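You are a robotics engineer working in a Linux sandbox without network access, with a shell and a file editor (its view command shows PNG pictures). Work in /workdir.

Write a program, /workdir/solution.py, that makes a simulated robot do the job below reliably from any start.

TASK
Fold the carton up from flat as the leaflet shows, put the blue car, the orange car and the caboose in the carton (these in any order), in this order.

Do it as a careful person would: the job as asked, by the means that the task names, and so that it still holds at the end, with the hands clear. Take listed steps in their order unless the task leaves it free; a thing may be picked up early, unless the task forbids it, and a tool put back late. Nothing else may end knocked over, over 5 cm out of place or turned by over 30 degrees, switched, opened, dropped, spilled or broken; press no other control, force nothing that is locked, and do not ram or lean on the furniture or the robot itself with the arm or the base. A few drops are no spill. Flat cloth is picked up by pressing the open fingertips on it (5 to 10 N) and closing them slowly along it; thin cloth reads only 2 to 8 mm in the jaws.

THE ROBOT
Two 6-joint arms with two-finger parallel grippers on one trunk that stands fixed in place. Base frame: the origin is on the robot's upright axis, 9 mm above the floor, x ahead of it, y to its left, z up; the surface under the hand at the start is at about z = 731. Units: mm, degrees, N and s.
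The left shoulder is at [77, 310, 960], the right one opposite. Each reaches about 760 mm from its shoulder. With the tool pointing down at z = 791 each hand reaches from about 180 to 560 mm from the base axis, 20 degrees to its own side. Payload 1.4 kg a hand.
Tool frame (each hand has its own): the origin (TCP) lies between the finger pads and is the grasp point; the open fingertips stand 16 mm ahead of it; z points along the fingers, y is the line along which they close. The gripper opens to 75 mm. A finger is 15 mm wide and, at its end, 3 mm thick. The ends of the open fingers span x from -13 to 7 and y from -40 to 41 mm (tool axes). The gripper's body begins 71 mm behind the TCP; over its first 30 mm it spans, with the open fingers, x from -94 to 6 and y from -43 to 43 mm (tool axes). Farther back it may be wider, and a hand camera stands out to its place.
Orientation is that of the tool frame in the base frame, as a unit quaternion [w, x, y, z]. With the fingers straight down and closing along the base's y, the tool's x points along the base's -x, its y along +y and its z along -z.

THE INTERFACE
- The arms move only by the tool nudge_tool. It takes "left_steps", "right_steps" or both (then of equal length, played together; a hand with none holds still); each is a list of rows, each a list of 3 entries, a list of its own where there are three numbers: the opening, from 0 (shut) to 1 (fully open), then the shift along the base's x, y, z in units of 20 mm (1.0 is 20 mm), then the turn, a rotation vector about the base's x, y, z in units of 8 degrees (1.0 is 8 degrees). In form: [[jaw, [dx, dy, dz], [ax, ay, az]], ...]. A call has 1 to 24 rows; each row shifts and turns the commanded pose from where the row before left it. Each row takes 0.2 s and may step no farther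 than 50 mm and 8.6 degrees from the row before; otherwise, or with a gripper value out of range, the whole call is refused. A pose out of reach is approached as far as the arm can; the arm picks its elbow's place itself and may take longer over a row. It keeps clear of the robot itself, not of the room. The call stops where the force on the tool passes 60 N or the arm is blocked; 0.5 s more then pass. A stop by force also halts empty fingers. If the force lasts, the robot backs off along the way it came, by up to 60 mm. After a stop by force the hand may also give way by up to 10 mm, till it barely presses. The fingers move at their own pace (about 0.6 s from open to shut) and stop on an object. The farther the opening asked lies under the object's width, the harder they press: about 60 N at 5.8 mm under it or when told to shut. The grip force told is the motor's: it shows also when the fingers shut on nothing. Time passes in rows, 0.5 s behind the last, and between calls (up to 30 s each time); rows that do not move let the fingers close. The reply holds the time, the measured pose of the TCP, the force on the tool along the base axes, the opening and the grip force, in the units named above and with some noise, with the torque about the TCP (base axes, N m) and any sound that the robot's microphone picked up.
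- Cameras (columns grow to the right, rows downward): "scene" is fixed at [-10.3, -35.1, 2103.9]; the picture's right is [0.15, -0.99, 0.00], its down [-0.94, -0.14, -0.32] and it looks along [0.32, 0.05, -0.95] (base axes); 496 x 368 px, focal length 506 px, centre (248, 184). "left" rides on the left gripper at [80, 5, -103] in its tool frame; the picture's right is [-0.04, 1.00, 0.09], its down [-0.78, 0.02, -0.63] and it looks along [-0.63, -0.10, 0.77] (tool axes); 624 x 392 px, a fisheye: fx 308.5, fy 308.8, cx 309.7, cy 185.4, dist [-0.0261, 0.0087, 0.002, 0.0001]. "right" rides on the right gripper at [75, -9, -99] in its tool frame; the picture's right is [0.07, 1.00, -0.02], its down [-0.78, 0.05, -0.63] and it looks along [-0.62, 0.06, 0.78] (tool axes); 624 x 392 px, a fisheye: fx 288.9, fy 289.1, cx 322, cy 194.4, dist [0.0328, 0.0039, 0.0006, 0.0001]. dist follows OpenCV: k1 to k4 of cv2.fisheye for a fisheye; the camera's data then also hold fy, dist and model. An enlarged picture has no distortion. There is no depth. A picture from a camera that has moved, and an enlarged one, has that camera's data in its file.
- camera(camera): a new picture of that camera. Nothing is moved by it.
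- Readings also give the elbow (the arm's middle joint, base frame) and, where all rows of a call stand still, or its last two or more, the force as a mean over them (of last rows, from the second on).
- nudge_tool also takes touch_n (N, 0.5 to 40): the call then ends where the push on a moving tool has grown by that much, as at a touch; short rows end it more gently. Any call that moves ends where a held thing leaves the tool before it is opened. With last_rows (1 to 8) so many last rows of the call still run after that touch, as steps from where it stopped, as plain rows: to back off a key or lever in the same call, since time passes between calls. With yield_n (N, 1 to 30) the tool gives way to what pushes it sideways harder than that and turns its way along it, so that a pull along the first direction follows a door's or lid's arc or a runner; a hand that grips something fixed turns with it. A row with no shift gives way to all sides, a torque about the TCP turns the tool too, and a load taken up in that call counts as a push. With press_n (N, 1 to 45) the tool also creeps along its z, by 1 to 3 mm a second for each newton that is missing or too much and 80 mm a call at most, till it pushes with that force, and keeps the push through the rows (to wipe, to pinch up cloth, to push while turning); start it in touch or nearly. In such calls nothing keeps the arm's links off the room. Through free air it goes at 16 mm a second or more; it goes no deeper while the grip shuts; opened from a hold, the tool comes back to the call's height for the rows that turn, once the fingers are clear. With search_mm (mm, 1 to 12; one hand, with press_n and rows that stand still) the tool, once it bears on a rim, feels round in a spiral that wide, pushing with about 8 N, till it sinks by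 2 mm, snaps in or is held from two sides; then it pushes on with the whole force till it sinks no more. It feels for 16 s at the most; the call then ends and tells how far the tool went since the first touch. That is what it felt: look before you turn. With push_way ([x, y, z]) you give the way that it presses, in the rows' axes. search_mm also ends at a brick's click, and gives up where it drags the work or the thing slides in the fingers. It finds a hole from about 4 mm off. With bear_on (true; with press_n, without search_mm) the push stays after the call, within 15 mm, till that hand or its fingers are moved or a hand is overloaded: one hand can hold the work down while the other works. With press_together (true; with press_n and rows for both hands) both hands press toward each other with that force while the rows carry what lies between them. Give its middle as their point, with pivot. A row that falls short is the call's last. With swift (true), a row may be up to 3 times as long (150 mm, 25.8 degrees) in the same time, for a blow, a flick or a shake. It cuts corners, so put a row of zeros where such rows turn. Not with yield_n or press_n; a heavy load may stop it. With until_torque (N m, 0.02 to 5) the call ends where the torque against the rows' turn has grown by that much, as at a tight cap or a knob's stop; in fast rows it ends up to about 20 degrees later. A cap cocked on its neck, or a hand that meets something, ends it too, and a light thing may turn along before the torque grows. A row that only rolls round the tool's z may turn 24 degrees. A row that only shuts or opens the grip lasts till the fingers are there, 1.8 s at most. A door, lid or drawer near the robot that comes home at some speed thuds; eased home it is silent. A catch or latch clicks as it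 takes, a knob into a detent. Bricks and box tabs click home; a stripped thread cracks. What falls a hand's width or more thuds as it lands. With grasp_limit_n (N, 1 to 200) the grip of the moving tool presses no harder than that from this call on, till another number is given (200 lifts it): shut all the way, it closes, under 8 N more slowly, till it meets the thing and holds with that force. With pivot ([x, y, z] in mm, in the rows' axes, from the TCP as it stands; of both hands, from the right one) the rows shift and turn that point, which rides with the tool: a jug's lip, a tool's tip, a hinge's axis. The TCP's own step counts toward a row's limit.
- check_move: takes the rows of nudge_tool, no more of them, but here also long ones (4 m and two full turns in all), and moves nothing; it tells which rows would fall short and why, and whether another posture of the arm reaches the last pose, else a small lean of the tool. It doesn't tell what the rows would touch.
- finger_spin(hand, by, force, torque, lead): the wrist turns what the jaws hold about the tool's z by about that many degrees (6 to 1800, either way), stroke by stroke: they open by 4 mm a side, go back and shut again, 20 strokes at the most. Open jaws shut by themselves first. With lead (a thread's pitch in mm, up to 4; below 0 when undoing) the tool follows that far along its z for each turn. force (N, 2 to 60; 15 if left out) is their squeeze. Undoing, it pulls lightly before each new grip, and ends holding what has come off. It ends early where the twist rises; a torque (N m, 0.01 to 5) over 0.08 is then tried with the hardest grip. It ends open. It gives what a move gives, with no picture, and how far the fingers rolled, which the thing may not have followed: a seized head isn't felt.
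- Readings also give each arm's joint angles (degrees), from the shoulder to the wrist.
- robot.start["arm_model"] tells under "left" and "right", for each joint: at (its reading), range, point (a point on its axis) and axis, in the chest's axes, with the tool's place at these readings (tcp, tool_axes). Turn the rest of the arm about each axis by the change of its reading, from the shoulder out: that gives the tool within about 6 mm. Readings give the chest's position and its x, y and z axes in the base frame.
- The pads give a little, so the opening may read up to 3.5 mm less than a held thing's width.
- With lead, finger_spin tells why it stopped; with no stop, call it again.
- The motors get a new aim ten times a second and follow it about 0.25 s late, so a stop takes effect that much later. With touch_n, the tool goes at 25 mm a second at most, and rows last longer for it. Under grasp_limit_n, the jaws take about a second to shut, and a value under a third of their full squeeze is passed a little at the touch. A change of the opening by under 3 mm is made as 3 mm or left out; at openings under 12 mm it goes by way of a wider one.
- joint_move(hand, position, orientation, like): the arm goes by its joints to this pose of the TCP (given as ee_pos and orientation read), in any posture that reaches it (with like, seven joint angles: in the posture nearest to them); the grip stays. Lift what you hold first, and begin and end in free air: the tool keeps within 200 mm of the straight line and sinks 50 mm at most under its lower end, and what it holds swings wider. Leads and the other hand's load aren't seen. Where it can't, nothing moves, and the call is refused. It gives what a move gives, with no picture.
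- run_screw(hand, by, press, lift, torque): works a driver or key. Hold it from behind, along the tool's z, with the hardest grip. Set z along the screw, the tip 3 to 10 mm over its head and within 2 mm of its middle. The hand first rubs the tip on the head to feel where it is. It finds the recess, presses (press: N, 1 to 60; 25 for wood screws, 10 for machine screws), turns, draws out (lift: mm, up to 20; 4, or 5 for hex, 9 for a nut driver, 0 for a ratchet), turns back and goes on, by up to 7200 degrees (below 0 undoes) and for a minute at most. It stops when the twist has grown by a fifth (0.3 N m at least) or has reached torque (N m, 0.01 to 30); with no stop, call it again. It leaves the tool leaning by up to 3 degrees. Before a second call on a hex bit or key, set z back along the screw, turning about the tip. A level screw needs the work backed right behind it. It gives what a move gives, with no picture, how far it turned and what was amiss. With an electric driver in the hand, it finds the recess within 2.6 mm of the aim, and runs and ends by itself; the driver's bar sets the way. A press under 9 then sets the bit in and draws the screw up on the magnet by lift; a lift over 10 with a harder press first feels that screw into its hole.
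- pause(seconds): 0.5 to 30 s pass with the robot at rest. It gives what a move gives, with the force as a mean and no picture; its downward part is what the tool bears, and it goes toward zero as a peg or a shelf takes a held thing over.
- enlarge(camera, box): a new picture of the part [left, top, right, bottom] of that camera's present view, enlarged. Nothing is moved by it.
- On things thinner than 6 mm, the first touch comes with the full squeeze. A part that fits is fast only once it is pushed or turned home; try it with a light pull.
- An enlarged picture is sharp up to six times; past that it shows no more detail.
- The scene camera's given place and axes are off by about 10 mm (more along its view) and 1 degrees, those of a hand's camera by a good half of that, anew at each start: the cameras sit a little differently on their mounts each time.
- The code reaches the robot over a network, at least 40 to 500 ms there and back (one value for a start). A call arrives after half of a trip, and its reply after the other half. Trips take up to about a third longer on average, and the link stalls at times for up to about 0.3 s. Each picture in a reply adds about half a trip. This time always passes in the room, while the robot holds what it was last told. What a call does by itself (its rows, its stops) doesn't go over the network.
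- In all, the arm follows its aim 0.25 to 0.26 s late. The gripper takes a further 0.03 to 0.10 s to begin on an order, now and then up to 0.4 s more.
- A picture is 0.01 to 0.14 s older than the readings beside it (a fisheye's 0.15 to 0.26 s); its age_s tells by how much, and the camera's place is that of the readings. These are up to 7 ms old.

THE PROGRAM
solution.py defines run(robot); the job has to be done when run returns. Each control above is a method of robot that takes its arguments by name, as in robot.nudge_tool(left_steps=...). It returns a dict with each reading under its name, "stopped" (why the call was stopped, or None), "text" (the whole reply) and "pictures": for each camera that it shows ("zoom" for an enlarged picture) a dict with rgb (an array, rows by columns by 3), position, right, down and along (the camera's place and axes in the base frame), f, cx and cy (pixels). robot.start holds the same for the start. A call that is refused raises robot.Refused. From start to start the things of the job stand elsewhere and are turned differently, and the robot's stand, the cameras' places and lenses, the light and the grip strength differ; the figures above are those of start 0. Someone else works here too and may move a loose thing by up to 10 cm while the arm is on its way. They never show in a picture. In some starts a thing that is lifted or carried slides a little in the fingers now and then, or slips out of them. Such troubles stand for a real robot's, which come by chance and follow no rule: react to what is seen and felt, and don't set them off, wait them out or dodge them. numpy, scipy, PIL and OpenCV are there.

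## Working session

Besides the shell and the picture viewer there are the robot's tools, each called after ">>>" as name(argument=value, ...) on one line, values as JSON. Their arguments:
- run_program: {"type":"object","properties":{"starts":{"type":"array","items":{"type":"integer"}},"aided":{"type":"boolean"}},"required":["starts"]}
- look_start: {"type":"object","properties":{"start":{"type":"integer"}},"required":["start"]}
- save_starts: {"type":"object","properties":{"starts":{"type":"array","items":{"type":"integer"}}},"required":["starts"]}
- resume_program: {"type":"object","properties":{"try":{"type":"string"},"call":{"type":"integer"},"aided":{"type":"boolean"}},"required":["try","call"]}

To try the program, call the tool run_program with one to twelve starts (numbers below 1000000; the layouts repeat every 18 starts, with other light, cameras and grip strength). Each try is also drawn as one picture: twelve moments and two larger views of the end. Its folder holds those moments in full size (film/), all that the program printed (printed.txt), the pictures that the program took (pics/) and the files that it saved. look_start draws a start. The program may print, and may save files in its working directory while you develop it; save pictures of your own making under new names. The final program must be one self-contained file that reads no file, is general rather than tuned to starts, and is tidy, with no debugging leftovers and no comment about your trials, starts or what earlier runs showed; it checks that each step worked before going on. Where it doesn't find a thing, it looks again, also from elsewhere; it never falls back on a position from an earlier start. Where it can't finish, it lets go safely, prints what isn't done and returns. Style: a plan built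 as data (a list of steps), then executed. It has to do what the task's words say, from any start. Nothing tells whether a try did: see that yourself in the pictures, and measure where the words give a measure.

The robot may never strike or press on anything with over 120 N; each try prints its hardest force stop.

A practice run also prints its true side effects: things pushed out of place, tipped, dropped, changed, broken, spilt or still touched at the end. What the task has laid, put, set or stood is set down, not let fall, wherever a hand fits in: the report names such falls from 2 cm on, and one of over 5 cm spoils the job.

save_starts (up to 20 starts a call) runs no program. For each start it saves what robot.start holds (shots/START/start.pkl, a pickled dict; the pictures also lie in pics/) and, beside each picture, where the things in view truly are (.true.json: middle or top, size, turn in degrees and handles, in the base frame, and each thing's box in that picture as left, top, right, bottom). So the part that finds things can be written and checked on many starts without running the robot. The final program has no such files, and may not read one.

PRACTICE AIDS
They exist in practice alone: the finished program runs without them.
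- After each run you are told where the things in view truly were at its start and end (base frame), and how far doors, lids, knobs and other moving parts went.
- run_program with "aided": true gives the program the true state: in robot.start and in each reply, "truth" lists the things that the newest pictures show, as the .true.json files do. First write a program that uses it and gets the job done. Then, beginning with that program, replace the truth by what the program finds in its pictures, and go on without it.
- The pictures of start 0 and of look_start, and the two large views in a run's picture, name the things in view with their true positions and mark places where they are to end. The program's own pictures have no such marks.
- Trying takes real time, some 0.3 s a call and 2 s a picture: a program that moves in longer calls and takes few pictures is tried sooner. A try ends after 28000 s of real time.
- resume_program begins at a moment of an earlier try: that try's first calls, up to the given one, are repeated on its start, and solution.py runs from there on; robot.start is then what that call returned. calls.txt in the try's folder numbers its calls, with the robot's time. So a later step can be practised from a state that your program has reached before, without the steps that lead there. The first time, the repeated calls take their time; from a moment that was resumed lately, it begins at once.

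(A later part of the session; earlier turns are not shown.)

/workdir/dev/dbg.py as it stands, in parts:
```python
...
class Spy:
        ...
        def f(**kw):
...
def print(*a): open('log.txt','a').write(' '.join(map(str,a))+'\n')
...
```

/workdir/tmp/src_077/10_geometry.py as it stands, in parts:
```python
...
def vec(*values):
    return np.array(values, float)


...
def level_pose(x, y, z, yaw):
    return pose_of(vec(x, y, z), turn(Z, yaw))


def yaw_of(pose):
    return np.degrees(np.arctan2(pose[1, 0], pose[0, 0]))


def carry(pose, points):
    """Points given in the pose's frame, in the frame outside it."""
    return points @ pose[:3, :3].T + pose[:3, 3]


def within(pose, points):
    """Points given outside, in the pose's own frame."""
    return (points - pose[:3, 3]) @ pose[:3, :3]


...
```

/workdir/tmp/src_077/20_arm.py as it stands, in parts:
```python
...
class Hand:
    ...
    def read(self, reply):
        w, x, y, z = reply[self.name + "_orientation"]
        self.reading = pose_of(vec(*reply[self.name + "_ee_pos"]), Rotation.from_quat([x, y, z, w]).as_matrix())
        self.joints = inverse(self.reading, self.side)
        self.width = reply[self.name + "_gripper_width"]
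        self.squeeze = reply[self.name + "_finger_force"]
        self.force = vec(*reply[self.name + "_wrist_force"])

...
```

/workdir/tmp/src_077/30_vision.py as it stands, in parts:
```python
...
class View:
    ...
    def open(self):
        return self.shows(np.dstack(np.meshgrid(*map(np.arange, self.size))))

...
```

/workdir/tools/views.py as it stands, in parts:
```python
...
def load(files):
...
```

```bash
cd /workdir && cat src/60_eyes.py; sed -n 1,60p src/47_cars.py
```

```text
# ---------------------------------------------------------------- looking

TABLE_MIDDLE = level_pose(400, 50, 750, 0)
FINGERTIPS = vec((6.8, 39.8, 15.7), (6.8, -39.8, 15.7))
# A camera's pose in the frame of the flat blank, as fitted to one of its pictures.
Sighting = namedtuple("Sighting", "view pose covariance")


def sight_blank(view, guess, span, yaws):
    """The sighting of the flat blank in a picture, in a list that is empty if it doesn't show."""
    image = 0.4 * (blurred(view.paleness(), 0.7) - greenness(view))
    carton, _ = match_outline([view], [image], guess, blank_shape(), span, yaws, 5)
    reaches = (4, 3, 2) if view.bulge is None else (14, 10, 6, 3, 2)
    pose, covariance, share = fit_camera(view, BLANK_RIMS.point, BLANK_RIMS.tangent, np.linalg.inv(carton) @ view.pose, reaches)
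    return [Sighting(view, pose, covariance)] if share > (0.5 if view.bulge is None else 0.75) else []


class Eyes:
    """Finds the things, and learns from the flat blank how far each arm's readings are off."""

    def __init__(self, rig, space, mover):
        self.rig, self.space, self.mover = rig, space, mover
        self.lenses = {hand: rig.hand_view(hand) for hand in rig.hands}
        self.folds_seen = dict(space.folds)
        self.in_doubt = False

    def viewpoints(self, hand, targets, distances=(220, 340), aside=-np.inf):
        """Poses, at least so far to the hand's own side, from which its camera sees much of the target points."""
        lens, options = self.lenses[hand], []
        for _ in range(500 if aside < 0 else 2500):
            yaw, ahead, left, distance, right, up = self.space.random.uniform(
                (-100, -25, -25, distances[0], -0.6, -0.1), (100, 35, 25, distances[1], 0.6, 0.5))
            pose = pose_of(np.zeros(3), downward(yaw, ahead, left))
            pose[:3, 3] = targets.mean(0) - carry(pose @ lens.mount, distance * unit(vec(right, -up, 1)))
            camera = pose @ lens.mount
            if pose[2, 3] < self.space.board[2, 3] + 70 or hand.side * (pose[1, 3] - targets[:, 1].mean()) < aside:
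                continue
            lines = np.linspace(targets, camera[:3, 3], 8)
            free = (box_distance(lines, *BEAM) > -10).all(0)
            share = (lens.shows(lens.project(targets, camera)) & free).mean()
            steepness = unit(camera[:3, 3] - targets.mean(0))[2]
            options.append(Option(100 * (1 - share) + 60 * (1 - steepness), hand, [Way(pose, FULL_JAW)], share))
        ranked = self.space.rank(options, self.space.standing(), enough=50)
        if not ranked:
            raise Trouble("the %s hand has no place to look from" % hand.name)
        return ranked

    def go_to_best(self, options, extra_costs):
        """Takes a hand to the best of these viewpoints to which there is a way."""
        for k in np.argsort(extra_costs + list(map(cost_of, options)))[:4]:
            with suppress(Trouble):
                return self.mover.travel(options[k].hand, options[k].ways)

    def go_apart(self, options, taken, axes):
        """Goes to a viewpoint that is near at hand but, along the axes, far from those taken; gives the camera's place."""
        hand, poses = options[0].hand, np.array([option.ways[0].pose for option in options])
        mount = self.lenses[hand].mount
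        apart = sum(np.interp(norm(((poses @ mount)[:, :3, 3] - other) @ axes), (0, 35, 130), (-20, 5, 19)) for other in taken)
        self.go_to_best(options, 8 * norm(inverse(poses, hand.side) - hand.joints) - apart)
        return (hand.pose @ mount)[:3, 3]

    def steady_view(self, hand):
        self.rig.move(hand, *[hand.goal] * 3)
        return self.rig.hand_view(hand)

    def look_round(self, hand, targets, distances, shunned=(), axes=np.eye(3)):
        """Two pictures of the target points, from places that lie apart along the axes."""
        options, taken, views = self.viewpoints(hand, targets, distances)[:120], list(shunned), []
        for _ in range(2):
            taken.append(self.go_apart(options, taken, axes))
            views.append(self.steady_view(hand))
        return views

    def find_board(self, views):
        plain = carry(self.space.carton, np.array(list(product(range(-100, 101, 20), range(-140, 141, 20), [CARD]))))
        for view in views:
            view.take_white(plain)
        mat, images = vec((1, 1), (-1, 1), (-1, -1), (1, -1)) * (BOARD_HALF - 5), list(map(greenness, views))
        rough, _ = match_outline(views, images, self.space.carton, mat, 110, np.arange(-30, 31, 1.5), 5)
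        self.space.board, _ = match_outline(views, images, rough, mat, 30, np.arange(-2, 2.1, 0.4), 2.5)

    def calibrate(self, sightings):
        """Fits the blank's place and both arms' errors to the sightings of each hand."""
        tips = {}
        for hand, own in sightings.items():
            if len(own) > 1:
                views = [sighting.view for sighting in own]
                tips[hand] = find_fingertips(views, views[0].project(FINGERTIPS, views[0].mount))

        def misses(values):
            to_blank, result = np.linalg.inv(level_pose(*values[:4])), []
            for hand, errors in zip(self.rig.hands, np.split(values[4:], 2)):
                result.append((errors - Hand.USUAL_ERRORS) / Hand.ERROR_SPREAD)
                for view, pose, covariance in sightings[hand]:
                    spread = np.linalg.cholesky(covariance + np.diag([0.6] * 3 + [0.15] * 3)**2)
                    result.append(np.linalg.solve(spread, change_between(pose, to_blank @ hand.camera_pose(view, errors))))
                if tips.get(hand) is not None:
                    seen = view.project(FINGERTIPS, nudged(view.mount, errors[Hand.MOUNT]))
                    result.append(2 * (seen - tips[hand]).ravel())
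            return np.concatenate(result)

        place = np.r_[self.space.carton[:3, 3], yaw_of(self.space.carton)]
        values = least_squares(misses, np.r_[place, self.rig.left.errors, self.rig.right.errors]).x
        self.space.carton = level_pose(*values[:4])
        self.rig.left.errors, self.rig.right.errors = np.split(values[4:], 2)

    def gather_sightings(self, hand, count, span, yaws):
        """Looks at the flat blank in postures as unlike each other as can be."""
        options = self.viewpoints(hand, carry(self.space.carton, BLANK_RIMS.point[::5]))[:60]
        postures = hand.solve([option.ways[0] for option in options])[0]
        visited, found = [hand.joints], []
        while len(found) < count and len(visited) < 9:
            self.go_to_best(options, -60 * cdist(postures, visited, w=(3, 3, 3, 2, 2, 0.5)).min(1))
            visited.append(hand.joints)
            found += sight_blank(self.steady_view(hand), self.space.carton, span, yaws)
        return found

    def take_stock(self, sightings, overhead):
        """Sets the blank's and the board's place, the arms' errors and the cameras' colour casts."""
        self.calibrate(sightings)
        every = sum(sightings.values(), overhead)
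        for sighting in every:
            sighting.view.pose = self.space.carton @ sighting.pose
        if every:
            self.find_board([sighting.view for sighting in every])
        for hand, own in sightings.items():
            hand.cast = np.median([sighting.view.cast for sighting in own] or [PLAIN_CAST], 0)

    def survey(self):
        """Finds the flat blank, the board and the cars."""
        space, anywhere, nearby = self.space, (230, range(-48, 49, 3)), (130, range(-21, 22, 3))
        overhead = sight_blank(self.rig.scene_view(), TABLE_MIDDLE, *anywhere)
        for view, pose, _ in overhead:
            seen = view.told @ np.linalg.inv(pose)
            space.carton = level_pose(*seen[:2, 3], TABLE_MIDDLE[2, 3], yaw_of(seen))
        sightings = {hand: sight_blank(view, TABLE_MIDDLE, *anywhere) for hand, view in self.lenses.items()}
        self.take_stock(sightings, overhead)
        for search in (nearby, anywhere):
            for hand, own in sightings.items():
                if len(own) < 4:
                    own += self.gather_sightings(hand, 6 - len(own), *search)
            self.take_stock(sightings, overhead)
            if min(map(len, sightings.values())) >= 4:
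                return self.find_cars(list(MODELS))
        raise Trouble("the flat carton can't be made out")

    def find_cars(self, names):
        """Searches both ends of the board, and then its middle and the table round it, till the cars are found."""
        space, views = self.space, []
        for name in names:
            space.cars.pop(name, None)
        for xs, ys in (((-140, 170), (240, 470)), ((-160, 170), (0, 240)), ((-220, 0), (150, 520)), ((0, 240), (150, 520))):
            for hand in self.rig.hands:
                if missing := [name for name in names if name not in space.cars]:
                    area = vec(*product(np.linspace(*xs, 6), hand.side * np.linspace(*ys, 5), [25]))
                    views += self.look_round(hand, carry(space.board, area), (270, 380))
                    space.cars.update({name: car for name in missing if (car := CarSearch(name, views, space).find())})

    def locate_car(self, name):
        """Measures a car from close by; if it isn't where it was last seen, searches for it first."""
        space = self.space
        for search in (name not in space.cars, True):
            if search:
                self.find_cars([name])
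            if car := space.cars.get(name):
                hand = self.rig.left if car.pose[1, 3] > 0 else self.rig.right
                views = self.look_round(hand, footprint(car), (200, 280), [car.pose[:3, 3]], car.pose[:3, 1:2])
                if car := CarSearch(name, views, space).find():
                    space.cars[name] = car
                    return car
        raise Trouble("the %s can't be found" % name)

    def apparent_car(self, hand, name):
        """Where a car lies for the hand that hovers over it."""
        known = self.space.cars[name]
        car = CarSearch(name, [self.steady_view(hand)], self.space).follow(known)
        if not car or norm(within(known.pose, car.pose[:3, 3]) / (20, 12, 15)) > 1:
            raise Trouble("the %s isn't where it was" % name)
        return car

    def step_back(self):
        """Each hand goes to its own side of the carton; gives what their cameras then see."""
        space, taken = self.space, []
        targets = carry(space.carton, rim_points(space.folds, space.folds)[::4])
        for hand in self.rig.hands:
            taken.append(self.go_apart(self.viewpoints(hand, targets, (250, 350), 120)[:120], taken, space.carton[:3, :1]))
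        return [self.rig.hand_view(self.rig.left), self.steady_view(self.rig.right)]

    def inspect(self):
        """Finds where the carton lies and how far each crease is folded; gives the pictures that show it."""
        space, views, shade = self.space, [], 0.1 * bool(self.space.packed())
        for enough in (0.82 - shade, 0.7 - shade, 0.55):
            views = views[-2:] + self.step_back()
            matches = []
            for wide, folds in product((False, True), (space.folds, self.folds_seen)):
                matches.append(Match([past_cars(view, space.cars.values()) for view in views], space.carton, folds))
                matches[-1].measure(wide)
                match = max(matches, key=Match.evidence)
                if match.share() + shade > (0.89 if len(matches) == 1 else 0.75):
                    break
            DBG4(match, len(matches))
            if match.share() > enough:
                space.move_carton(match.carton)
                space.folds, self.folds_seen = match.folds, dict(match.folds)
                for view, picture in zip(views, match.pictures):
                    view.pose = picture.view.pose
                return views
        raise Trouble("the carton can't be made out")

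    def look_over(self):
        """Measures the carton, and looks for any car that the same pictures miss at its place."""
        space, views = self.space, self.inspect()
        for name, car in list(space.cars.items()):
            seen, inside = CarSearch(name, views, space).follow(car), name in space.packed()
            if not seen:
                with suppress(Trouble):
                    seen = self.locate_car(name)
            if inside:
                space.cars[name] = seen or car

    def apparent_carton(self, hand, held):
        """Where the carton lies for this hand, now that it is close: that takes out the errors of this posture."""
        match = Match([past_cars(self.steady_view(hand), self.space.cars.values())], self.space.carton, self.space.folds)
        match.refine((12, 8, 4, 2), 2)
        DBG2(match, hand)
        self.in_doubt = match.share() < 0.5 and not held and not self.in_doubt
        if self.in_doubt:
            raise Trouble("the carton isn't where it was")
        if match.share() < 0.65:
            return self.space.carton
        return hand.pose @ np.linalg.inv(nudged(hand.pose, match.slips[0])) @ match.carton


# ---------------------------------------------------------------- the cars

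# The overall size, the lengths of roof and body, the height of the eaves, and the width of the walkway on the roof.
Model = namedtuple("Model", "size roof body eaves walkway")
MODELS = {
    "blue car": Model(vec(152, 36, 46), 143, 143, 43, 6),
    "orange car": Model(vec(152, 36, 48), 143, 143, 45, 6),
    "caboose": Model(vec(137, 36, 50), 131, 108, 38, 0),
}
WHEELS, UNDERFRAME = 4.0, 11.0
NEARBY = vec(0, -1, 1, -2, 2)
# A level box round a car, x along its length; roll is 0 on its wheels and 90 or -90 on its side.
Car = namedtuple("Car", "pose size roll", defaults=[0])


def beside(car, points):
    """How far points lie outside a car, as seen from above."""
    return box_distance(within(car.pose, points)[..., :2], -car.size[:2] / 2, car.size[:2] / 2)


def footprint(car):
    """Points that fill a car's outline, at half its height."""
    return carry(car.pose, vec(*product(np.linspace(-0.5, 0.5, 9), np.linspace(-0.5, 0.5, 5), [0])) * car.size)


def past_cars(view, cars):
    """The same picture with these cars, and the one in its hand, marked as hiding what lies behind them."""
    masked, load = copy(view), view.hand.load
    masked.hidden = view.hidden.copy()
    for car in [*cars] + ([load._replace(pose=view.hand.pose @ load.pose)] if load else []):
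        corners = carry(car.pose, vec(*product((-0.5, 0.5), repeat=3)) * car.size)
        if (within(view.pose, corners)[:, 2] > 10).all():
            masked.hide(corners, 1)
    return masked


def ramp(values, none, full):
    return np.clip((values - none) / (full - none), 0, 1)


def car_paints(view, name, card):
    """How well each pixel suits the car's own colour and its grey roof (from -1 to 1), and whether it is in view.

    Shaded card is as grey as a roof, so grey tells little within the outline of the card points.
    """
    outside = copy(view)
    outside.hidden = 0 * view.hidden
    outside.hide(card, 0)
    red, green, blue = view.colours(0.8)
    redder, bluer = red - green, blue - green
    colour = {
        "blue car": ramp(bluer, 0.15, 0.3) * ramp(redder, -0.05, -0.2),
        "orange car": ramp(redder, 0.27, 0.38) * ramp(bluer + redder / 2, -0.04, -0.16),
        "caboose": ramp(redder, 0.4, 0.6) * ramp(redder + bluer, 0.1, 0.3)}[name]
    neutral = ramp(np.hypot(redder - 0.02, bluer + 0.05), 0.21, 0.12)
    grey = neutral * ramp(green, -0.25, -0.42) * ramp(green, -2.1, -1.7) * (1 - 0.6 * outside.hidden)
    foreign = (1 - cv2.dilate(colour, np.ones((5, 5)))) * (1 - neutral) * ramp(np.max([red, green, blue], 0), -1.8, -1.3)
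    return np.array([colour - 0.7 * foreign - 0.2 * neutral, 0.8 * grey - foreign - 0.2, np.ones_like(grey)]) * view.open()
```

```bash
cd /workdir && sed -n 60,151p src/47_cars.py; sed -n 95,269p src/20_arm.py
```

```text
def car_skin(model):
    """Points on a car's roof, sides and ends, their normals times their weights, and which of them are grey."""
    half, skin = model.size[1] / 2 - 0.7, []
    heights, across = np.linspace(UNDERFRAME + 2.5, model.eaves - 2.5, 5), np.linspace(2.5 - half, half - 2.5, 7)
    for x, y in product(np.linspace(3 - model.roof / 2, model.roof / 2 - 3, 20), across):
        walkway = abs(y) < model.walkway / 2
        skin.append((x, y, model.eaves + 1.5, 0, 0, 3 if walkway else 1, not walkway))
    for sign, z in product((1, -1), heights):
        skin += [(x, sign * half, z, 0, sign, 0, 0) for x in np.linspace(3 - model.body / 2, model.body / 2 - 3, 20)]
        skin += [(sign * model.body / 2, y, z, sign, 0, 0, 0) for y in across]
    skin = np.array(skin, float)
    return skin[:, :3] - model.size * Z / 2, skin[:, 3:6], skin[:, 6].astype(int)


class CarSearch:
    """Looks for one car in a set of pictures. A guess is x and y on the board, yaw, roll and scale."""

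    def __init__(self, name, views, space):
        self.model, self.space = MODELS[name], space
        self.views = [past_cars(view, space.without([name]).cars.values()) for view in views]
        self.paints = [car_paints(view, name, carry(space.carton, rim_points(PANELS, space.folds))) for view in self.views]
        self.skin = car_skin(self.model)

    def boxes(self, guesses):
        """The poses and sizes of the guessed cars, each borne by what lies under its two trucks."""
        space, sizes = self.space, np.where(guesses[:, 3:4] == 0, self.model.size, self.model.size[[0, 2, 1]]) * guesses[:, 4:]
        feet, turns = guesses[:, :3] * (1, 1, 0), axis_turns(2, np.radians(guesses[:, 2]))
        off_board = np.mean([(np.abs(feet + end * turns[..., 0])[:, :2] > BOARD_HALF).any(1) for end in (-50, 50)], 0)
        in_carton = (np.abs(within(space.carton, carry(space.board, feet))[:, :2]) < INSIDE).all(1)
        heights = np.where(in_carton, CARD, -BOARD_THICKNESS * off_board) + sizes[:, 2] / 2
        return space.board @ pose_of(feet + np.outer(heights, Z), turns), sizes

    def car_at(self, guess):
        (pose,), (size,) = self.boxes(guess[None])
        return Car(pose, size, guess[3])

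    def scores(self, guesses, thin=1):
        """For each guess, the evidence for it, how much of the car's own colour shows, and how much of the car is in view."""
        points, normals, grey = (values[::thin] for values in self.skin)
        poses = self.boxes(guesses)[0]
        turns = (poses[:, :3, :3] @ axis_turns(0, np.radians(guesses[:, 3]))).transpose(0, 2, 1)
        scales, sums = guesses[:, None, 4:], 0
        points, normals = scales * points @ turns + poses[:, None, :3, 3], scales**2 * normals @ turns
        for view, paints in zip(self.views, self.paints):
            sight, cells = view.pose[:3, 3] - points, view.cells(points)
            weights = np.maximum((sight * normals).sum(-1), 0) * view.focal[0] / (sight**2).sum(-1)
            fits = paints[(grey, *cells)]
            sums += (weights * [fits, np.maximum(fits, 0) * (1 - grey), paints[2][cells]]).sum(-1)
        return sums

    def best_near(self, guess, *steps, thin=1):
        changes = vec(*product(*steps))
        changes = changes[abs(guess[4] + changes[:, 4] - 1) < 0.11]
        scores = self.scores(guess + changes, thin)[0] - norm(changes) / 10 / thin
        return scores.max(), guess + changes[scores.argmax()]

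    def hot_spots(self):
        """The places on and around the board over which the pictures show most of the car's colour."""
        places = np.stack(np.meshgrid(np.arange(-230, 291, 5), np.arange(-560, 561, 5), [30]), -1)[:, :, 0]
        points = carry(self.space.board, places)
        heat = blurred(sum(np.maximum(paints[0], 0)[view.cells(points)] for view, paints in zip(self.views, self.paints)), 4)
        least = max(heat.max() / 4, 0.01)
        for _ in range(4):
            if heat.max() > least:
                spot = places.reshape(-1, 3)[heat.argmax()]
                heat[norm(places - spot) < 80] = 0
                yield spot[:2]

    def find(self):
        coarse, found = range(-48, 49, 8), []
        for spot, roll in product(self.hot_spots(), (0, 90, -90)):
            _, guess = self.best_near(vec(*spot, 90, roll, 1), coarse, coarse, range(-90, 90, 10), [0], [0], thin=4)
            for steps in np.outer((6, 3, 1.5, 0.8), NEARBY):
                score, guess = self.best_near(guess, steps, steps, steps, [0], [0] if self.model.walkway else steps[:3] / 100)
            if score > 20 and self.scores(guess[None])[1] > 4:
                found.append((score - 8 * (roll != 0), guess))
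        return self.car_at(max(found, key=first_of)[1]) if found else None

    def follow(self, car):
        """The car as it now shows near its last place; None if that place is in view and the car has left it."""
        place = np.linalg.inv(self.space.board) @ car.pose
        guess = vec(*place[:2, 3], yaw_of(place), car.roll, np.clip(car.size[0] / self.model.size[0], 0.9, 1.1))
        due = self.scores(guess[None])[2, 0]
        if due < 60:
            return car
        for steps in np.outer((4, 1.5, 0.6), NEARBY):
            score, guess = self.best_near(guess, steps, steps, steps, [0], [0])
        DBG3(self, score, due, self.car_at(guess), car)
        return self.car_at(guess) if score > 0.05 * due else None



def pushing(waypoint, at, force):
    lever = waypoint.pose[:3, :3] @ at
    return waypoint._replace(wrench=waypoint.wrench + np.r_[force, np.cross(lever, force)])


def shifted(waypoint, shift):
    return Way(pose_of(waypoint.pose[:3, 3] + shift, waypoint.pose[:3, :3]), waypoint.jaw)


class Hand:
    """One arm: what it reads, what it was told, and how its readings differ from the truth."""

    JOINTS, MOUNT, BASE, SAG = slice(0, 6), slice(6, 12), slice(12, 18), 18
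    USUAL_ERRORS = np.r_[np.zeros(18), 2.0]
    ERROR_SPREAD = vec(1, 1.2, 2, 2.5, 2.5, 3.5, 6, 6, 6, 0.7, 0.7, 0.7, 7, 7, 7, 0.7, 1, 0.5, 1.5)

    def __init__(self, name, side, reply):
        self.name, self.side = name, side
        self.errors = self.USUAL_ERRORS.copy()
        self.load = None
        self.wariness = 0.0
        self.cast = PLAIN_CAST
        self.read(reply)
        self.command, self.jaw = self.reading, min(self.width, FULL_JAW)
        self.goal = self.here

    def read(self, reply):
        w, x, y, z = reply[self.name + "_orientation"]
        self.reading = pose_of(vec(*reply[self.name + "_ee_pos"]), Rotation.from_quat([x, y, z, w]).as_matrix())
        self.joints = inverse(self.reading, self.side)
        self.width = reply[self.name + "_gripper_width"]
        self.squeeze = reply[self.name + "_finger_force"]
        self.force = vec(*reply[self.name + "_wrist_force"])

    def joint_errors(self, joints, errors):
        result = np.zeros_like(joints) + errors[self.JOINTS]
        pitch = np.cumsum(joints[..., 1:4], -1)[..., 1:] - (ELBOW_CRANK, 0)
        result[..., 2] += errors[self.SAG] * (np.sin(pitch) @ LINKS[1:] - 240) / 300
        return np.radians(result)

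    def true_pose(self, joints, errors=None):
        errors = self.errors if errors is None else errors
        return nudged(forward(joints + self.joint_errors(joints, errors), self.side)[0], errors[self.BASE])

    def camera_pose(self, view, errors=None):
        errors = self.errors if errors is None else errors
        return self.true_pose(view.joints, errors) @ nudged(view.mount, errors[self.MOUNT])

    @property
    def pose(self):
        return self.true_pose(self.joints)

    @property
    def here(self):
        return Way(self.pose, self.jaw)

    def balls(self):
        """Balls that fill the whole arm as it stands."""
        joints = inverse(self.pose, self.side)
        centres, radii = arm_balls(joints[None], [self.width], self.side)
        upper_arm = np.linspace(*forward(joints, self.side)[1][1:3], 5)
        return np.vstack([centres[0], upper_arm]), np.r_[radii, [45] * 5]

    def solve(self, ways):
        """Joint readings at the waypoints, and the commands that make the soft joints push as asked."""
        poses, base = np.array([w.pose for w in ways]), self.errors[self.BASE]
        joints = inverse(pose_of(poses[:, :3, 3] - base[:3], turn(-base[3:]) @ poses[:, :3, :3]), self.side)
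        joints -= self.joint_errors(joints, self.errors)
        tools, points, axes = forward(joints, self.side)
        wrench = np.array([w.wrench for w in ways])[:, None]
        torque = np.cross(tools[:, None, :3, 3] - points, wrench[..., :3]) + wrench[..., 3:]
        return joints, joints + (torque * axes).sum(-1) / JOINT_STIFFNESS

    def postures(self, ways):
        """The joints at the waypoints as read, as commanded and as they truly stand."""
        return *self.solve(ways), inverse(np.array([w.pose for w in ways]), self.side)


class Rig:
    """The robot: turns waypoints into rows of nudge_tool and takes pictures."""

    ROWS_PER_CALL = 24

    def __init__(self, robot):
        self.robot = robot
        self.left, self.right = Hand("left", 1, robot.start), Hand("right", -1, robot.start)
        self.hands = [self.left, self.right]
        self.clicks = 0

    def call(self, control, **arguments):
        try:
            return getattr(self.robot, control)(**arguments)
        except self.robot.Refused as refusal:
            raise Trouble("the robot refuses: %s" % refusal) from None

    def other(self, hand):
        return self.right if hand is self.left else self.left

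    def rows(self, paths, step, swing):
        """Rows for hands that pass their waypoints together, the waypoint of each row, and the last commands."""
        poses = {hand: [hand.command, *forward(hand.solve(ways)[1], hand.side)[0]] for hand, ways in paths.items()}
        rows, aims = {hand: [] for hand in paths}, []
        for k in range(min(map(len, paths.values()))):
            changes = {hand: change_between(*poses[hand][k:k + 2]) for hand in paths}
            count = int(max(max(norm(c[:3]) / step, norm(c[3:]) / swing) for c in changes.values())) + 1
            aims += [k] * count
            for hand, change in changes.items():
                jaw = float(np.clip(paths[hand][k].jaw / FULL_JAW, 0, 1))
                rows[hand] += [[jaw, (change[:3] / count / 20).tolist(), (change[3:] / count / 8).tolist()]] * count
        return rows, aims, {hand: poses[hand][-1] for hand in paths}

    def allows(self, hand, ways):
        """Asks the robot whether the hand could pass the waypoints without meeting the robot itself."""
        rows = self.rows({hand: ways[::-1][::len(ways) // self.ROWS_PER_CALL + 1][::-1]}, np.inf, np.inf)[0][hand]
        return "fall short" not in self.call("check_move", **{hand.name + "_steps": rows})["text"]

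    def play(self, paths, step=40.0, swing=8.0, **options):
        """Moves through the waypoints, at most step mm and swing degrees in a row."""
        rows, aims, ends = self.rows(paths, step, swing)
        for first in range(0, len(aims), self.ROWS_PER_CALL):
            batch = {hand: hand_rows[first:first + self.ROWS_PER_CALL] for hand, hand_rows in rows.items()}
            reply = self.call("nudge_tool", **{hand.name + "_steps": batch[hand] for hand in batch}, **options)
            self.clicks += reply["text"].count("click")
            for hand in self.hands:
                hand.read(reply)
            for hand in batch:
                hand.jaw = batch[hand][-1][0] * FULL_JAW
            if reply["stopped"] or "out of reach" in reply["text"]:
                return self.pick_up_after(reply, paths, aims[first:], dict(options, step=step, swing=swing))
        for hand, end in ends.items():
            hand.command, hand.goal = end, paths[hand][-1]

    def pick_up_after(self, reply, paths, aims, options):
        """A stop lets both arms go slack. If it was only card slipping off a pad, the move goes on."""
        for hand in self.hands:
            hand.command = hand.reading
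        slipped = re.search(r"row (\d+).*left the tool", reply["text"])
        if not slipped or any(hand.load for hand in paths):
            for hand in self.hands:
                hand.goal = hand.here
                hand.wariness += 6 * (hand.name + " hand out of reach" in reply["text"])
            raise Trouble(reply["stopped"] or "a pose was out of reach")
        passed = aims[min(int(slipped[1]), len(aims) - 1)]
        count = min(map(len, paths.values()))
        self.play({hand: paths.get(hand, [hand.goal] * count)[passed:] for hand in self.hands}, **options)

    def move(self, hand, *ways, **options):
        self.play({hand: ways}, **options)

    def settle(self, hand, goal, tolerance=1.5):
        """In free air: takes out what the soft joints have left of the way to the goal."""
        for _ in range(3):
            hand.command = hand.reading
            if norm(change_between(hand.pose, goal.pose) * (1, 1, 0.5, 1, 1, 0.5)) < tolerance:
                break
            self.move(hand, goal, goal, step=10)

    def hand_view(self, hand):
        view = View(self.call("camera", camera=hand.name)["pictures"][hand.name])
        view.hand, view.joints, view.mount = hand, hand.joints, np.linalg.inv(hand.reading) @ view.told
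        view.pose, view.cast = hand.camera_pose(view), hand.cast
        for sign in (1, -1):
            view.hide(carry(hand.pose, (FINGER_CORNERS + hand.width / 2 * Y) * (1, sign, 1)), 12)
        view.hide(carry(hand.pose, PALM_CORNERS), 12)
        view.hide_balls(*self.other(hand).balls())
        return view

    def scene_view(self):
        view = View(self.call("camera", camera="scene")["pictures"]["scene"])
        for hand in self.hands:
            view.hide_balls(*hand.balls())
        return view
```

```bash
cd /workdir && sed -n 1,40p src/40_carton.py; sed -n 1,94p src/20_arm.py; cat tools/brief.sh tools/lg.sh
```

```text
# ---------------------------------------------------------------- the carton

CARD = 3.0
WALL_HINGE, WALL_EDGE = 81.5, 142.6
EAR_HINGE = 107.3
SIDE_HINGE, TOP_HINGE, INNER_HINGE, SIDE_EDGE = 110.8, 171.9, 178.5, 236.9
WALL_HEIGHT = WALL_EDGE - WALL_HINGE
UPRIGHT, CURLED, ROLLED = 87.0, 70.0, 160.0
INSIDE = vec(80, 102.7)
BOARD_HALF = vec(155, 400)
BOARD_THICKNESS = 9.0

# A panel is named by its kind and by the signs of x and y where it lies on the blank.
Panel = namedtuple("Panel", "kind x y")
FLOOR = Panel("floor", 0, 0)
WALLS = [Panel("wall", x, 0) for x in (-1, 1)]
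EARS = [Panel("ear", x, y) for y in (1, -1) for x in (-1, 1)]
OUTERS = [Panel("outer", 0, y) for y in (-1, 1)]
INNERS = [Panel("inner", 0, y) for y in (1, -1)]
PANELS = [FLOOR] + WALLS + EARS + OUTERS + INNERS + [Panel("top", 0, y) for y in (1, -1)]
OUTLINES = {
    "floor": [(81.5, -110.8), (81.5, 110.8), (-81.5, 110.8), (-81.5, -110.8)],
    "wall": [(81.5, -107.3), (142.6, -107.3), (142.6, 107.3), (81.5, 107.3)],
    "ear": [(140.3, 107.3), (136.9, 159), (125, 184.3), (89, 184.3), (85, 180), (85, 107.3)],
    "outer": [(83, 110.8), (83, 171.9), (-83, 171.9), (-83, 110.8)],
    "top": [(79.4, 171.9), (79.1, 178.5), (-79.1, 178.5), (-79.4, 171.9)],
    "inner": [(79.1, 178.5), (75.8, 236.9), (-75.8, 236.9), (-79.1, 178.5)],
}
CREASE, SLIT, CUT, SLOT = range(4)
# The edges of the panels on a quarter of the flat blank, with the card on their left.
EDGES = {
    "floor": [(SLOT, (28, 106.7), (58, 106.7)), (SLOT, (58, 101.9), (28, 101.9))],
    "wall": [(CUT, (142.6, 0), (142.6, 105)), (CREASE, (140, 107.3), (84, 107.3)), (CREASE, (81.5, 107), (81.5, 0))],
    "ear": [(CUT, (140.1, 112), (137.1, 156)), (CUT, (135.5, 162), (126.4, 181)), (CUT, (122, 184.3), (91, 184.3)),
            (SLIT, (85, 178), (85, 112))],
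    "outer": [(SLIT, (83, 114), (83, 170)), (CREASE, (83, 171.9), (0, 171.9)), (CREASE, (0, 110.8), (83, 110.8))],
    "top": [(CREASE, (0, 171.9), (79, 171.9)), (CREASE, (79, 178.5), (0, 178.5))],
    "inner": [(CUT, (79.1, 180), (75.9, 234)), (CUT, (74, 236.9), (61, 236.9)), (CUT, (55, 240), (31, 240)),
              (CUT, (24, 236.9), (0, 236.9))],
}
# ---------------------------------------------------------------- the arms

SHOULDER = vec(60, 300, 960)
SHOULDER_OFFSET = 20.0
LINKS = vec(264.0, 252.24, 74.0)
ELBOW_CRANK = np.radians(13.76)
WRIST_TO_TCP = vec(44.0, 0, 166.3)
JOINT_LOW = np.radians([-140, -80, 26, -87, -85, -116])
JOINT_HIGH = np.radians([140, 115, 165, 87, 85, 116])
JOINT_STIFFNESS = vec(350, 350, 350, 17, 14, 11.5) * 1000
FULL_JAW = 75.0
TIP = vec(1.5, 0, 16)

# Balls (x, y, z, radius) that fill the hand, in the tool's frame; a finger's y counts from its pad.
FINGER_BALLS = np.array([
    (1.5, 0, 12, 5), (1, 0, 3, 6), (-9, 0, 1, 5), (0, 2, -10, 7), (-18, 1, -12, 6),
    (-3, 6, -26, 10), (-30, 3, -26, 8), (-6, 10, -46, 14), (-46, 6, -46, 14)], float)
FINGER_CORNERS = np.array([
    (7, 0, 16), (7, 3, 16), (-4, 0, 16), (-4, 3, 16), (7, 7, -6), (-26, 4, -6), (7, 23, -44), (-64, 0, -44),
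    (7, 23, -71), (7, 0, -71), (-85, 0, -71)], float)
FINGER_RIDGES = vec(((7, 3, 16), (7, 10, -20)), ((-4, 3, 16), (-40, 4, -20)))
PALM_CORNERS = np.array(list(product((-94, 6), (-50, 0, 50), (-62, -90))), float)
HAND_BALLS = np.array([
    (-16, 22, -78, 24), (-16, -22, -78, 24), (-72, 22, -78, 24), (-72, -22, -78, 24),
    (-44, 0, -115, 32), (-44, 0, -165, 36), (87, 0, -116, 20), (55, 0, -112, 9), (22, 0, -108, 9)], float)


def axis_turns(axis, angles):
    """Rotation matrices about the x, y or z axis (0, 1, 2) for an array of radians."""
    a, b = (axis + 1) % 3, (axis + 2) % 3
    result = np.zeros(np.shape(angles) + (3, 3))
    result[..., axis, axis] = 1
    result[..., a, a] = result[..., b, b] = np.cos(angles)
    result[..., b, a], result[..., a, b] = np.sin(angles), -np.sin(angles)
    return result


def forward(joints, side):
    """Tool poses, and a point and the axis of each joint, for joint vectors."""
    heading = axis_turns(2, joints[..., 0])
    outward, across = heading[..., 0], heading[..., 1]
    pitch = np.cumsum(joints[..., 1:4], -1) - (0, ELBOW_CRANK, 0)
    points = [SHOULDER * (1, side, 1) + 0 * outward]
    points.append(points[0] + SHOULDER_OFFSET * outward)
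    for k, length in enumerate(LINKS):
        angle = pitch[..., k, None]
        points.append(points[-1] + length * (np.sin(angle) * outward + np.cos(angle) * Z))
    wrist = heading @ axis_turns(1, pitch[..., 2])
    tool = wrist @ axis_turns(0, joints[..., 4]) @ axis_turns(2, joints[..., 5])
    axes = [heading[..., 2], across, across, across, wrist[..., 0], tool[..., 2]]
    pose = pose_of(points[-1] + tool @ WRIST_TO_TCP, tool)
    return pose, np.stack(points + points[-1:], -2), np.stack(axes, -2)


def inverse(poses, side):
    """Joint vectors for tool poses; beyond the reach the elbow comes out straight."""
    tool = poses[..., :3, :3]
    wrist = poses[..., :3, 3] - tool @ WRIST_TO_TCP - SHOULDER * (1, side, 1)
    heading = np.arctan2(wrist[..., 1], wrist[..., 0])
    local = axis_turns(2, -heading) @ tool
    pitch = np.arctan2(local[..., 0, 2], local[..., 2, 2]) % (2 * np.pi)
    swing = -np.arcsin(np.clip(local[..., 1, 2], -1, 1))
    roll = np.arctan2(local[..., 1, 0], local[..., 1, 1])
    out = norm(wrist[..., :2]) - SHOULDER_OFFSET - LINKS[2] * np.sin(pitch)
    up = wrist[..., 2] - LINKS[2] * np.cos(pitch)
    upper, fore = LINKS[:2]
    bend = np.arccos(np.clip((out**2 + up**2 - upper**2 - fore**2) / (2 * upper * fore), -1, 1))
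    lift = np.arctan2(out, up) - np.arctan2(fore * np.sin(bend), upper + fore * np.cos(bend))
    elbow = bend + ELBOW_CRANK
    return np.stack([heading, lift, elbow, pitch - lift - elbow, swing, roll], -1)


def arm_balls(joints, jaws, side):
    """Centres (poses x balls x 3) and radii of balls that fill fingers, hand and forearm."""
    poses, points, axes = forward(joints, side)
    balls = np.vstack([FINGER_BALLS, FINGER_BALLS * (1, -1, 1, 1), HAND_BALLS])
    slide = np.repeat([0.5, -0.5, 0], [len(FINGER_BALLS)] * 2 + [len(HAND_BALLS)])
    local = balls[:, :3] + np.multiply.outer(np.outer(jaws, slide), Y)
    hand = local @ poses[:, :3, :3].transpose(0, 2, 1) + poses[:, None, :3, 3]
    elbow, wrist = points[:, 2], points[:, 3]
    motor = 0.85 * points[:, 4] + 0.15 * wrist - 68 * axes[:, 4]
    arm = [motor] + [wrist + share * (elbow - wrist) for share in np.linspace(0, 1, 6)]
    return np.concatenate([hand, np.stack(arm, 1)], 1), np.r_[balls[:, 3], 40, 51, 36, 33, 33, 36, 58]


# A waypoint: the tool's true pose, its opening, and the force and torque that it is to exert there.
Way = namedtuple("Way", "pose jaw wrench", defaults=[np.zeros(6)])


def way(frame, point, rotation, jaw, at=TIP, force=(0, 0, 0)):
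    """Puts the tool's point `at` on a point, pushing there with a force; all in the given frame."""
    bare = Way(frame @ pose_of(point - rotation @ at, rotation), jaw)
    return pushing(bare, at, frame[:3, :3] @ force)

#!/bin/bash
for r in "$@"; do echo "# $r"; grep -E "^==|LOOK|While|CAN|Not done|END|!|found|haul" runs/$r/log.txt | sed -E 's/ r[0-9]+ c[0-9]+ LOOK/:/; s/ t[0-9]+:/:/; s/ err( -?[0-6]){10} \|( -?[0-9]+){3}//; s/ +! [0-9]+ heard: click.*/CK/; s/[0-9]+ haul (.).*c=/haul \1/; s/ sb0//; s/While trying to [^:]*:/TROUBLE/; s/( -?[0-2])+$//; s/\[[^]]*\]//g; s/, approached as far as the arm can//; s/ \(1 is at.*//; s/; the commanded.*//;s/: (89|90|91|88) (89|90|91|88) 90 90 90 90 90 90 179 179/: box/' | cut -c1-${W:-130} | awk '/^==|CK|haul|TROUBLE/{printf "%s ",$0; next}{print}' | awk '/^== (ear|wall)[ 0-9-]*: [ 0-9-]*$/{printf "%s%s ",substr($2,1,1),$5; next}{print}'; done
#!/bin/bash
# compact log: lg.sh RUN [from-call [to-call]]
awk -v a=${2:-0} -v b=${3:-99999} '$1+0>0{n=$1+0} n>=a&&n<=b' runs/$1/log.txt | grep -vE "hoist|down|follow" | sed 's/ c=(\([0-9]*\), \([0-9-]*\), \([0-9]*\), \([0-9-]*\))/ c\1,\2,\3,\4/; s/\.[0-9]* / /g; s/\.[0-9]*\]/]/g' | tr -s ' ' | cut -c1-${W:-125}
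```

```bash
cd /workdir && for r in 074_start35 074_start20 074_start33 074_start29 077_start19; do echo $r; grep -E "at car|grip [lr]|near|low| up |LOOK.*(bl|or|ca)\(" runs/$r/log.txt | tail -19 | sed -E 's/t[0-9]+ r[0-9]+ c[0-9]+ LOOK.*\|//' | cut -c1-170 | grep -E "low|\(" ; done; grep -h CHECK runs/077_start22/log.txt | cut -c1-460 | head -3
```

```text
074_start35
597 low r [-2.  -1.4 -1.6] w35 g13 F [-2  1  3] H0 
605  0 0 0 bl(-51 -7 27 t0)[0 0 -1 y0 r0 L+0]
617 follow ca[5 2 -1 y0 r0 L-1] 0.56 of 194 1 1 0
630 low l [-2.1 -3.4 -0.6] w34 g13 F [-4  1  6] H1 
638  0 1 0 bl(-51 -7 27 t0)[0 0 -1 y0 r0 L+0] ca(45 0 28 t0)[-3 -1 -1 y0 r0 L-1]
650 follow or[-6 -2 -1 y0 r0 L+0] 0.76 of 185 5 -3 0
663 low r [-0.7  6.4  3.6] w35 g11 F [0 0 9] H0 
671 follow bl[8 0 -1 y0 r0 L+0] 0.32 of 320 -3 -1 0
671 follow ca[5 -1 -1 y-2 r0 L-1] 0.10 of 195 4 1 0
671  1 5 0 bl(-51 -7 27 t0)[3 1 -1 y0 r0 L+0] ca(45 0 28 t0)[1 1 -1 y-2 r0 L-1] or(-1 19 28 t0)[3 2 -1 y0 r0 L+0]
074_start20
685  0 1 1 or(-49 14 28 t0)[-1 1 -1 y-1 r0 L+0]
699 follow ca[4 2 -1 y2 r0 L+0] 0.61 of 203 1 -2 0
711 low l [-3.9  2.4 -1.4] w38 g15 F [-1  0  4] H2 
719 follow ca[-1 -2 -1 y0 r0 L+0] 0.18 of 285 -3 -3 0
719  1 3 1 or(-49 14 28 t0)[1 0 -1 y0 r0 L+0] ca(44 3 30 t0)[-4 -2 -1 y-1 r0 L+0]
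734 follow bl[-6 1 -1 y0 r0 L+0] 0.67 of 275 4 -1 0
745 low l [ 0.1 -0.2  0.6] w35 g12 F [-1 -1  7] H1 
760 follow ca[-1 -2 -1 y-2 r0 L+0] 0.17 of 421 7 -4 0
760 follow bl[0 1 -1 y0 r0 L+0] 0.34 of 540 -4 -1 0
760  1 2 1 or(-53 15 28 t0)[1 1 -1 y0 r0 L+0] ca(48 9 30 t0)[-3 -1 -1 y-3 r0 L+0] bl(-2 -1 27 t0)[2 0 -1 y0 r0 L+0]
074_start33
491 follow bl[1 -1 -1 y0 r0 L+0] 0.34 of 401 9 3 0
491  0 1 0 bl(-47 -7 27 t0)[0 -1 -1 y0 r0 L+0]
503 follow or[4 -1 -1 y0 r0 L+0] 0.73 of 256 -4 -1 0
515 low r [-2.2  3.1  3.3] w35 g14 F [ 3  2 13] H-0 
523 follow bl[-2 -1 -1 y0 r0 L+0] 0.35 of 346 0 -1 0
523  1 -2 0 bl(-47 -7 27 t0)[0 0 -1 y0 r0 L+0] or(48 6 28 t0)[3 1 -1 y-1 r0 L+0]
535 follow ca[3 -1 -2 y0 r0 L-6] 0.52 of 179 6 4 0
546 low l [ 1.4 -0.5  5.9] w39 g13 F [-7  4  8] H1 
554 follow ca[-2 2 -2 y3 r0 L-6] 0.11 of 229 -4 12 0
554  1 -3 0 bl(-47 -7 27 t0)[-1 0 -1 y0 r0 L+0] or(49 6 28 t0)[2 -1 -1 y0 r0 L+0] ca(-5 -6 30 t0)[1 3 -2 y3 r0 L-6]
074_start29
564 low l [-1.7  1.8  4.8] w38 g9 F [ 3 -5 15] H2 
565 up l [ 0.9 -0.4 -5. ] w47 g0 F [ 0  1 -3] H1 c=(413, -87, 742, -88)
572 follow ca[1 10 -2 y12 r0 L-7] 0.02 of 344 0 7 0
580  -1 0 1 bl(47 0 27 t0)[-1 -1 -1 y1 r0 L+0] ca(-49 2 30 t0)[1 3 -2 y0 r0 L-7]
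594 follow or[-2 -1 -1 y1 r0 L+0] 0.73 of 263 -5 1 0
608 follow ca[1 -3 -2 y0 r0 L-7] 0.00 of 285 -1 -6 0
616 follow or[-17 39 10 y-11 r0 L+0] -0.09 of 128 -15 -8 -3
624  0 -1 1 bl(47 0 27 t0)[2 1 -1 y0 r0 L+0] ca(-49 2 30 t0)[1 3 -2 y0 r0 L-7]
636 follow or[5 -13 -5 y1 r-90 L+0] 0.98 of 174 1 2 0
648 low r [-5.8 -0.3  8.2] w44 g10 F [-13  -2  35] H-2 
649 up r [-2.3  2.6 -0.6] w53 g0 F [ 1  1 -4] H-1 c=(418, -86, 742, -88)
656 follow ca[3 5 -2 y4 r0 L-7] 0.09 of 194 -3 -5 0
656  0 -1 1 bl(49 2 27 t0)[1 0 -1 y0 r0 L+0] ca(-56 5 30 t0)[1 6 -2 y3 r0 L-7] or(-3 -2 20 t89)[2 -10 1 y-1 r-90 L+0]
077_start19
599 low l [ 2.3 -1.3  2.6] w34 g15 F [-5  0  9] H0 
607  1 3 1 bl(34 5 20 t89)[-2 0 1 y0 r90 L+0]
619 follow ca[5 -2 -2 y-1 r0 L-2] 0.58 of 247 1 0 0
633 low l [-0.9  8.4  2.4] w37 g15 F [-1  0 15] H-1 
641 follow ca[1 1 -2 y2 r0 L-2] 0.08 of 306 3 2 0
641  -1 1 1 bl(34 5 20 t89)[3 0 1 y0 r90 L+0] ca(-49 8 30 t0)[1 -1 -2 y1 r0 L-2]
653 follow or[1 -3 -2 y0 r0 L+0] 0.69 of 237 5 -1 0
668 low r [ 1.7 10.7  4.8] w35 g15 F [ 1 -2  8] H-2 
676 follow ca[-9 -15 7 y4 r0 L-2] 0.03 of 256 -5 -17 0
684  0 2 1 bl(38 4 20 t89)[3 0 1 y0 r90 L+0] ca(-47 16 21 t88)[-6 1 7 y2 r0 L-2] or(-3 23 29 t1)[-1 -2 -2 y0 r0 L+0]
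  ! 370 CHECK 6 l left hand would fall short: row 5, 6 (row 5: the arm would meet the robot's body; short by 30.0 mm and 0.0 degrees; no clear posture reaches the last pose from here)
  ! 371 CHECK 10 l left hand would fall short: row 9, 10 (row 9: the arm would meet the robot's body; short by 30.0 mm and 0.0 degrees; no clear posture reaches the last pose from here)
  ! 378 CHECK 11 l left hand would fall short: row 10, 11 (row 10: the arm would meet the robot's body; short by 30.0 mm and 0.0 degrees; no clear posture reaches the last pose from here)
```

```bash
cd /workdir && cat tools/cars.py; python3 tools/cars.py 074_start35 074_start20 074_start33 074_start29 074_start21 074_start22 077_start19 077_start21 077_start22 077_start23 077_start24 077_start27 078_start24 079_start24 2>&1 | cut -c1-260 | head -70; ls runs/078_start24 | head -30
```

```text
# when did the cars move?  cars.py RUN...
import sys,glob,pickle,numpy as np
for r in sys.argv[1:]:
    last={}; out=[]
    for f in sorted(glob.glob('runs/%s/view_*.pkl'%r),key=lambda f:int(f[:-4].split('_')[-1])):
        v=pickle.load(open(f,'rb'))
        for n in('blue car','orange car','caboose'):
            if n in v['T']:
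                t=v['T'][n]; p=np.r_[t['centre'],t['tilt']/3]
                if n in last and np.abs(p-last[n]).max()>6 and not any(v['loads']) and v['carton'] is not None and np.hypot(*(p[:2]-v['carton'][:2,3]))>100: out.append('%d:%s%s'%(v['n'],n[:2],[int(x) for x in (p-last[n])*(1,1,1,3)]))
                last[n]=p
    print(r,*out)
074_start35
074_start20 161:bl[9, 4, 0, 0] 183:bl[8, 2, 0, 0] 292:bl[7, 3, 0, 0]
074_start33 138:ca[-2, 14, 0, 0]
074_start29 606:or[-9, -48, -11, 96]
074_start21
074_start22 374:bl[-48, -156, -4, 5] 374:or[20, -91, -18, 89] 468:bl[-7, -17, 0, 0]
077_start19 331:bl[50, 91, -7, 89] 354:bl[-8, 9, 0, 0]
077_start21 441:ca[1, 10, 1, 18] 459:ca[1, 27, -9, 70]
077_start22 235:bl[4, -5, -89, -2]
077_start23
077_start24
077_start27 479:bl[6, -46, -8, 89]
078_start24 481:bl[55, 16, -4, 5]
079_start24
calls.txt
film
film.png
log.txt
pics
printed.txt
solution.py
state_456.pkl
state_522.pkl
view_404.pkl
view_412.pkl
view_426.pkl
view_454.pkl
view_456.pkl
view_460.pkl
view_467.pkl
view_481.pkl
view_520.pkl
view_522.pkl
```

```bash
cd /workdir && sed -n '466,472p' runs/078_start24/calls.txt | cut -c1-250; tools/lg.sh 078_start24 456 482; tools/lg.sh 077_start27 456 480; tools/lg.sh 077_start19 310 332;  tools/lg.sh 077_start21 420 442
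cat > tmp/q.py <<'E'
import pickle,sys,numpy as np,glob
exec(''.join(open(f).read() for f in sorted(glob.glob('src/*.py'))))
np.set_printoptions(suppress=True,precision=0,linewidth=200)
for r,n in (('078_start24',467),('077_start27',470),('077_start19',320),('077_start21',435),('074_start20',150),('074_start33',130)):
    fs=[f for f in sorted(glob.glob('runs/%s/view_*.pkl'%r)) if int(f[-7:-4])<=n]; v=pickle.load(open(fs[-1],'rb'))
    c=v['carton']; print(r,v['n'])
    for k,car in v['cars'].items():
        t=v['T'][k]; tp=v['shift']@level_pose(*t['centre'],t['yaw'])
        ends=[within(c,carry(tp,vec(s*t['size'][0]/2,0,0)))[:2] for s in(1,-1)]
        print('  ',k,'ends in carton frame',*ends,'est err',within(tp,car[0][:3,3]),'%.0f'%((yaw_of(car[0])-yaw_of(tp)+90)%180-90))
E
python3 tmp/q.py
```

```text
466 1021.8 s nudge_tool
467 1022.1 s camera
468 1023.6 s nudge_tool
469 1024.9 s nudge_tool
470 1028.9 s nudge_tool
471 1030.5 s nudge_tool
472 1031.9 s nudge_tool
456 match 2 sh0.88
456 t984 r187 c21 LOOK 79 78 83 86 79 82 27 51 109 43 err 1 1 2 -64 1 0 -1 1 -1 4 | -1 -1 0
460 hover l sh0 [-2 -3 2] [-0 0 -0]
463 hold l [ 2 -0 -1] w9 g18 F [-6 1 21] H2 fw=89 lbe=85 lfe=87 row=17
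467 hover r sh0 [-1 1 -0] [ 0 -0 -0]
470 under r [-3 -5 -0] w14 g0 F [-4 -6 3] H23 rfe=80 riw=5 row=18 rwt=70
471 w2 r [-3 -2 1] w14 g0 F [ 1 -5 -1] H21 rfe=86 riw=3 row=36 rwt=53
472 w4 r [-3 -0 0] w14 g0 F [ 0 -3 0] H21 fw=90 lfe=88 rfe=88 riw=2 row=56 rwt=46
473 w6 r [ 1 0 -0] w14 g0 F [-4 -6 1] H20 rbe=85 rfe=89 row=74 rwt=47 c367,60,758,-108
474 w8 r [ 1 3 -1] w75 g0 F [6 3 0] H22 rbe=88 riw=5 row=79 rwt=68
475 w10 r [ 0 -0 -0] w65 g0 F [ 0 -1 3] H22 rbe=97 rfe=90 riw=6 row=84 rwt=71
476 w12 r [ 1 1 -0] w45 g0 F [-3 -3 0] H21 rbe=98 riw=5 row=87 rwt=68
481 hover l sh0 [-0 2 1] [-0 0 -0]
459 match 3 sh0.94
459 t931 r1207 c230 LOOK 73 73 81 79 87 82 30 25 69 38 err 0 0 0 -1 0 0 2 5 -5 -2 | -1 -2 0
== inner 0 1 0 sb1
463 hover r sh0 [-0 -1 -0 ] [-0 0 0 ]
467 hold r [ 0 1 -2] w7 g15 F [-2 -2 24] H2 fw=91 low=23 lwt=67
471 hover l sh0 [1 2 2] [ 0 -0 0 ]
473 under l [-3 8 -4] w13 g0 F [4 7 0] H23 lfe=87 low=21 lwt=70
474 w8 l [ 11 15 -14] w45 g0 F [ 7 11 -3] H24 fw=90 lbe=107 lfe=103 low=91 lwt=59 c345,79,752,-95
479 hover r sh0 [ 0 2 -1] [ 0 -0 1]
311 hover l sh0 [-0 0 1] [0 0 0]
314 hold l [-8 -0 -3] w6 g4 F [-3 2 20] H1 bw=88 lbe=82 low=30 c402,111,757,-77
318 hover r sh0 [ 2 1 -0] [ 0 -0 -0]
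321 under r [0 0 4] w75 g1 F [-5 -3 2] H-3 row=2 c410,114,777,-78
325 w27 r [ 4 1 -0] w30 g0 F [ 1 2 -3] H20 bw=86 rbe=82 riw=1 row=40 rwt=27
420 match 3 sh0.95
420 t893 r1083 c200 LOOK 72 72 82 73 80 78 45 24 37 55 err 0 0 0 0 0 0 1 2 -1 2 | -1 0 0
== inner 0 -1 15 sb1
424 hover l sh0 [ 0 -3 0] [ 0 0 -0]
428 hold l [ 3 -2 -0] w8 g15 F [-3 2 17] H-2 fw=89 low=22 rfe=86 row=43
432 hover r sh0 [-0 -2 1] [-0 -0 0]
434 under r [4 1 1 ] w15 g0 F [-5 -5 3] H17 
435 w8 r [ 4 -19 -13] w44 g0 F [ -5 -15 3] H15 lfe=83 low=23 rbe=102 rfe=93 riw=1 row=90 rwt=48 c432,198,744,-88
441 hover l sh0 [10 10 0] [ 0 -0 -0]
078_start24 467
   blue car ends in carton frame [  63. -263.] [ 187. -176.] est err [ 3.  5. -7.] -2
   orange car ends in carton frame [  28. -343.] [ 166. -407.] est err [-4.  6. -3.] -2
   caboose ends in carton frame [-166.  253.] [-204.  376.] est err [ 1.  4. -2.] 0
077_start27 463
   blue car ends in carton frame [ 122. -219.] [ -29. -238.] est err [ 1. -2. -2.] -0
   orange car ends in carton frame [  48. -313.] [-101. -343.] est err [ 1. -1. -2.] -0
   caboose ends in carton frame [-10. 447.] [114. 423.] est err [ 2. -3. -1.] -1
077_start19 318
   caboose ends in carton frame [ 35. 355.] [172. 321.] est err [ 1. -2. -2.] 1
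   blue car ends in carton frame [-163. -349.] [ -69. -230.] est err [-8.  3. -1.] 0
   orange car ends in carton frame [ -10. -331.] [  32. -477.] est err [-2. -4. -2.] 1
077_start21 432
   caboose ends in carton frame [-41. 243.] [ 89. 228.] est err [ 5. -6. -2.] 0
   blue car ends in carton frame [ 110. -333.] [ 244. -260.] est err [-1. -1. -1.] -0
   orange car ends in carton frame [ 290. -481.] [ 139. -477.] est err [1. 3. 1.] -0
074_start20 147
   caboose ends in carton frame [ 36. 398.] [ 65. 259.] est err [ 1.  0. -1.] 0
   blue car ends in carton frame [ -98. -284.] [  52. -255.] est err [-5.  3. -1.] 1
   orange car ends in carton frame [   1. -356.] [ 144. -409.] est err [-7. -1. -6.] 1
074_start33 126
   caboose ends in carton frame [113. 317.] [133. 175.] est err [-4. -2. -1.] -2
   blue car ends in carton frame [  50. -320.] [ -95. -274.] est err [ 2. -0. -1.] 0
   orange car ends in carton frame [ -64. -377.] [  88. -379.] est err [-0. -0. -1.] -1
```

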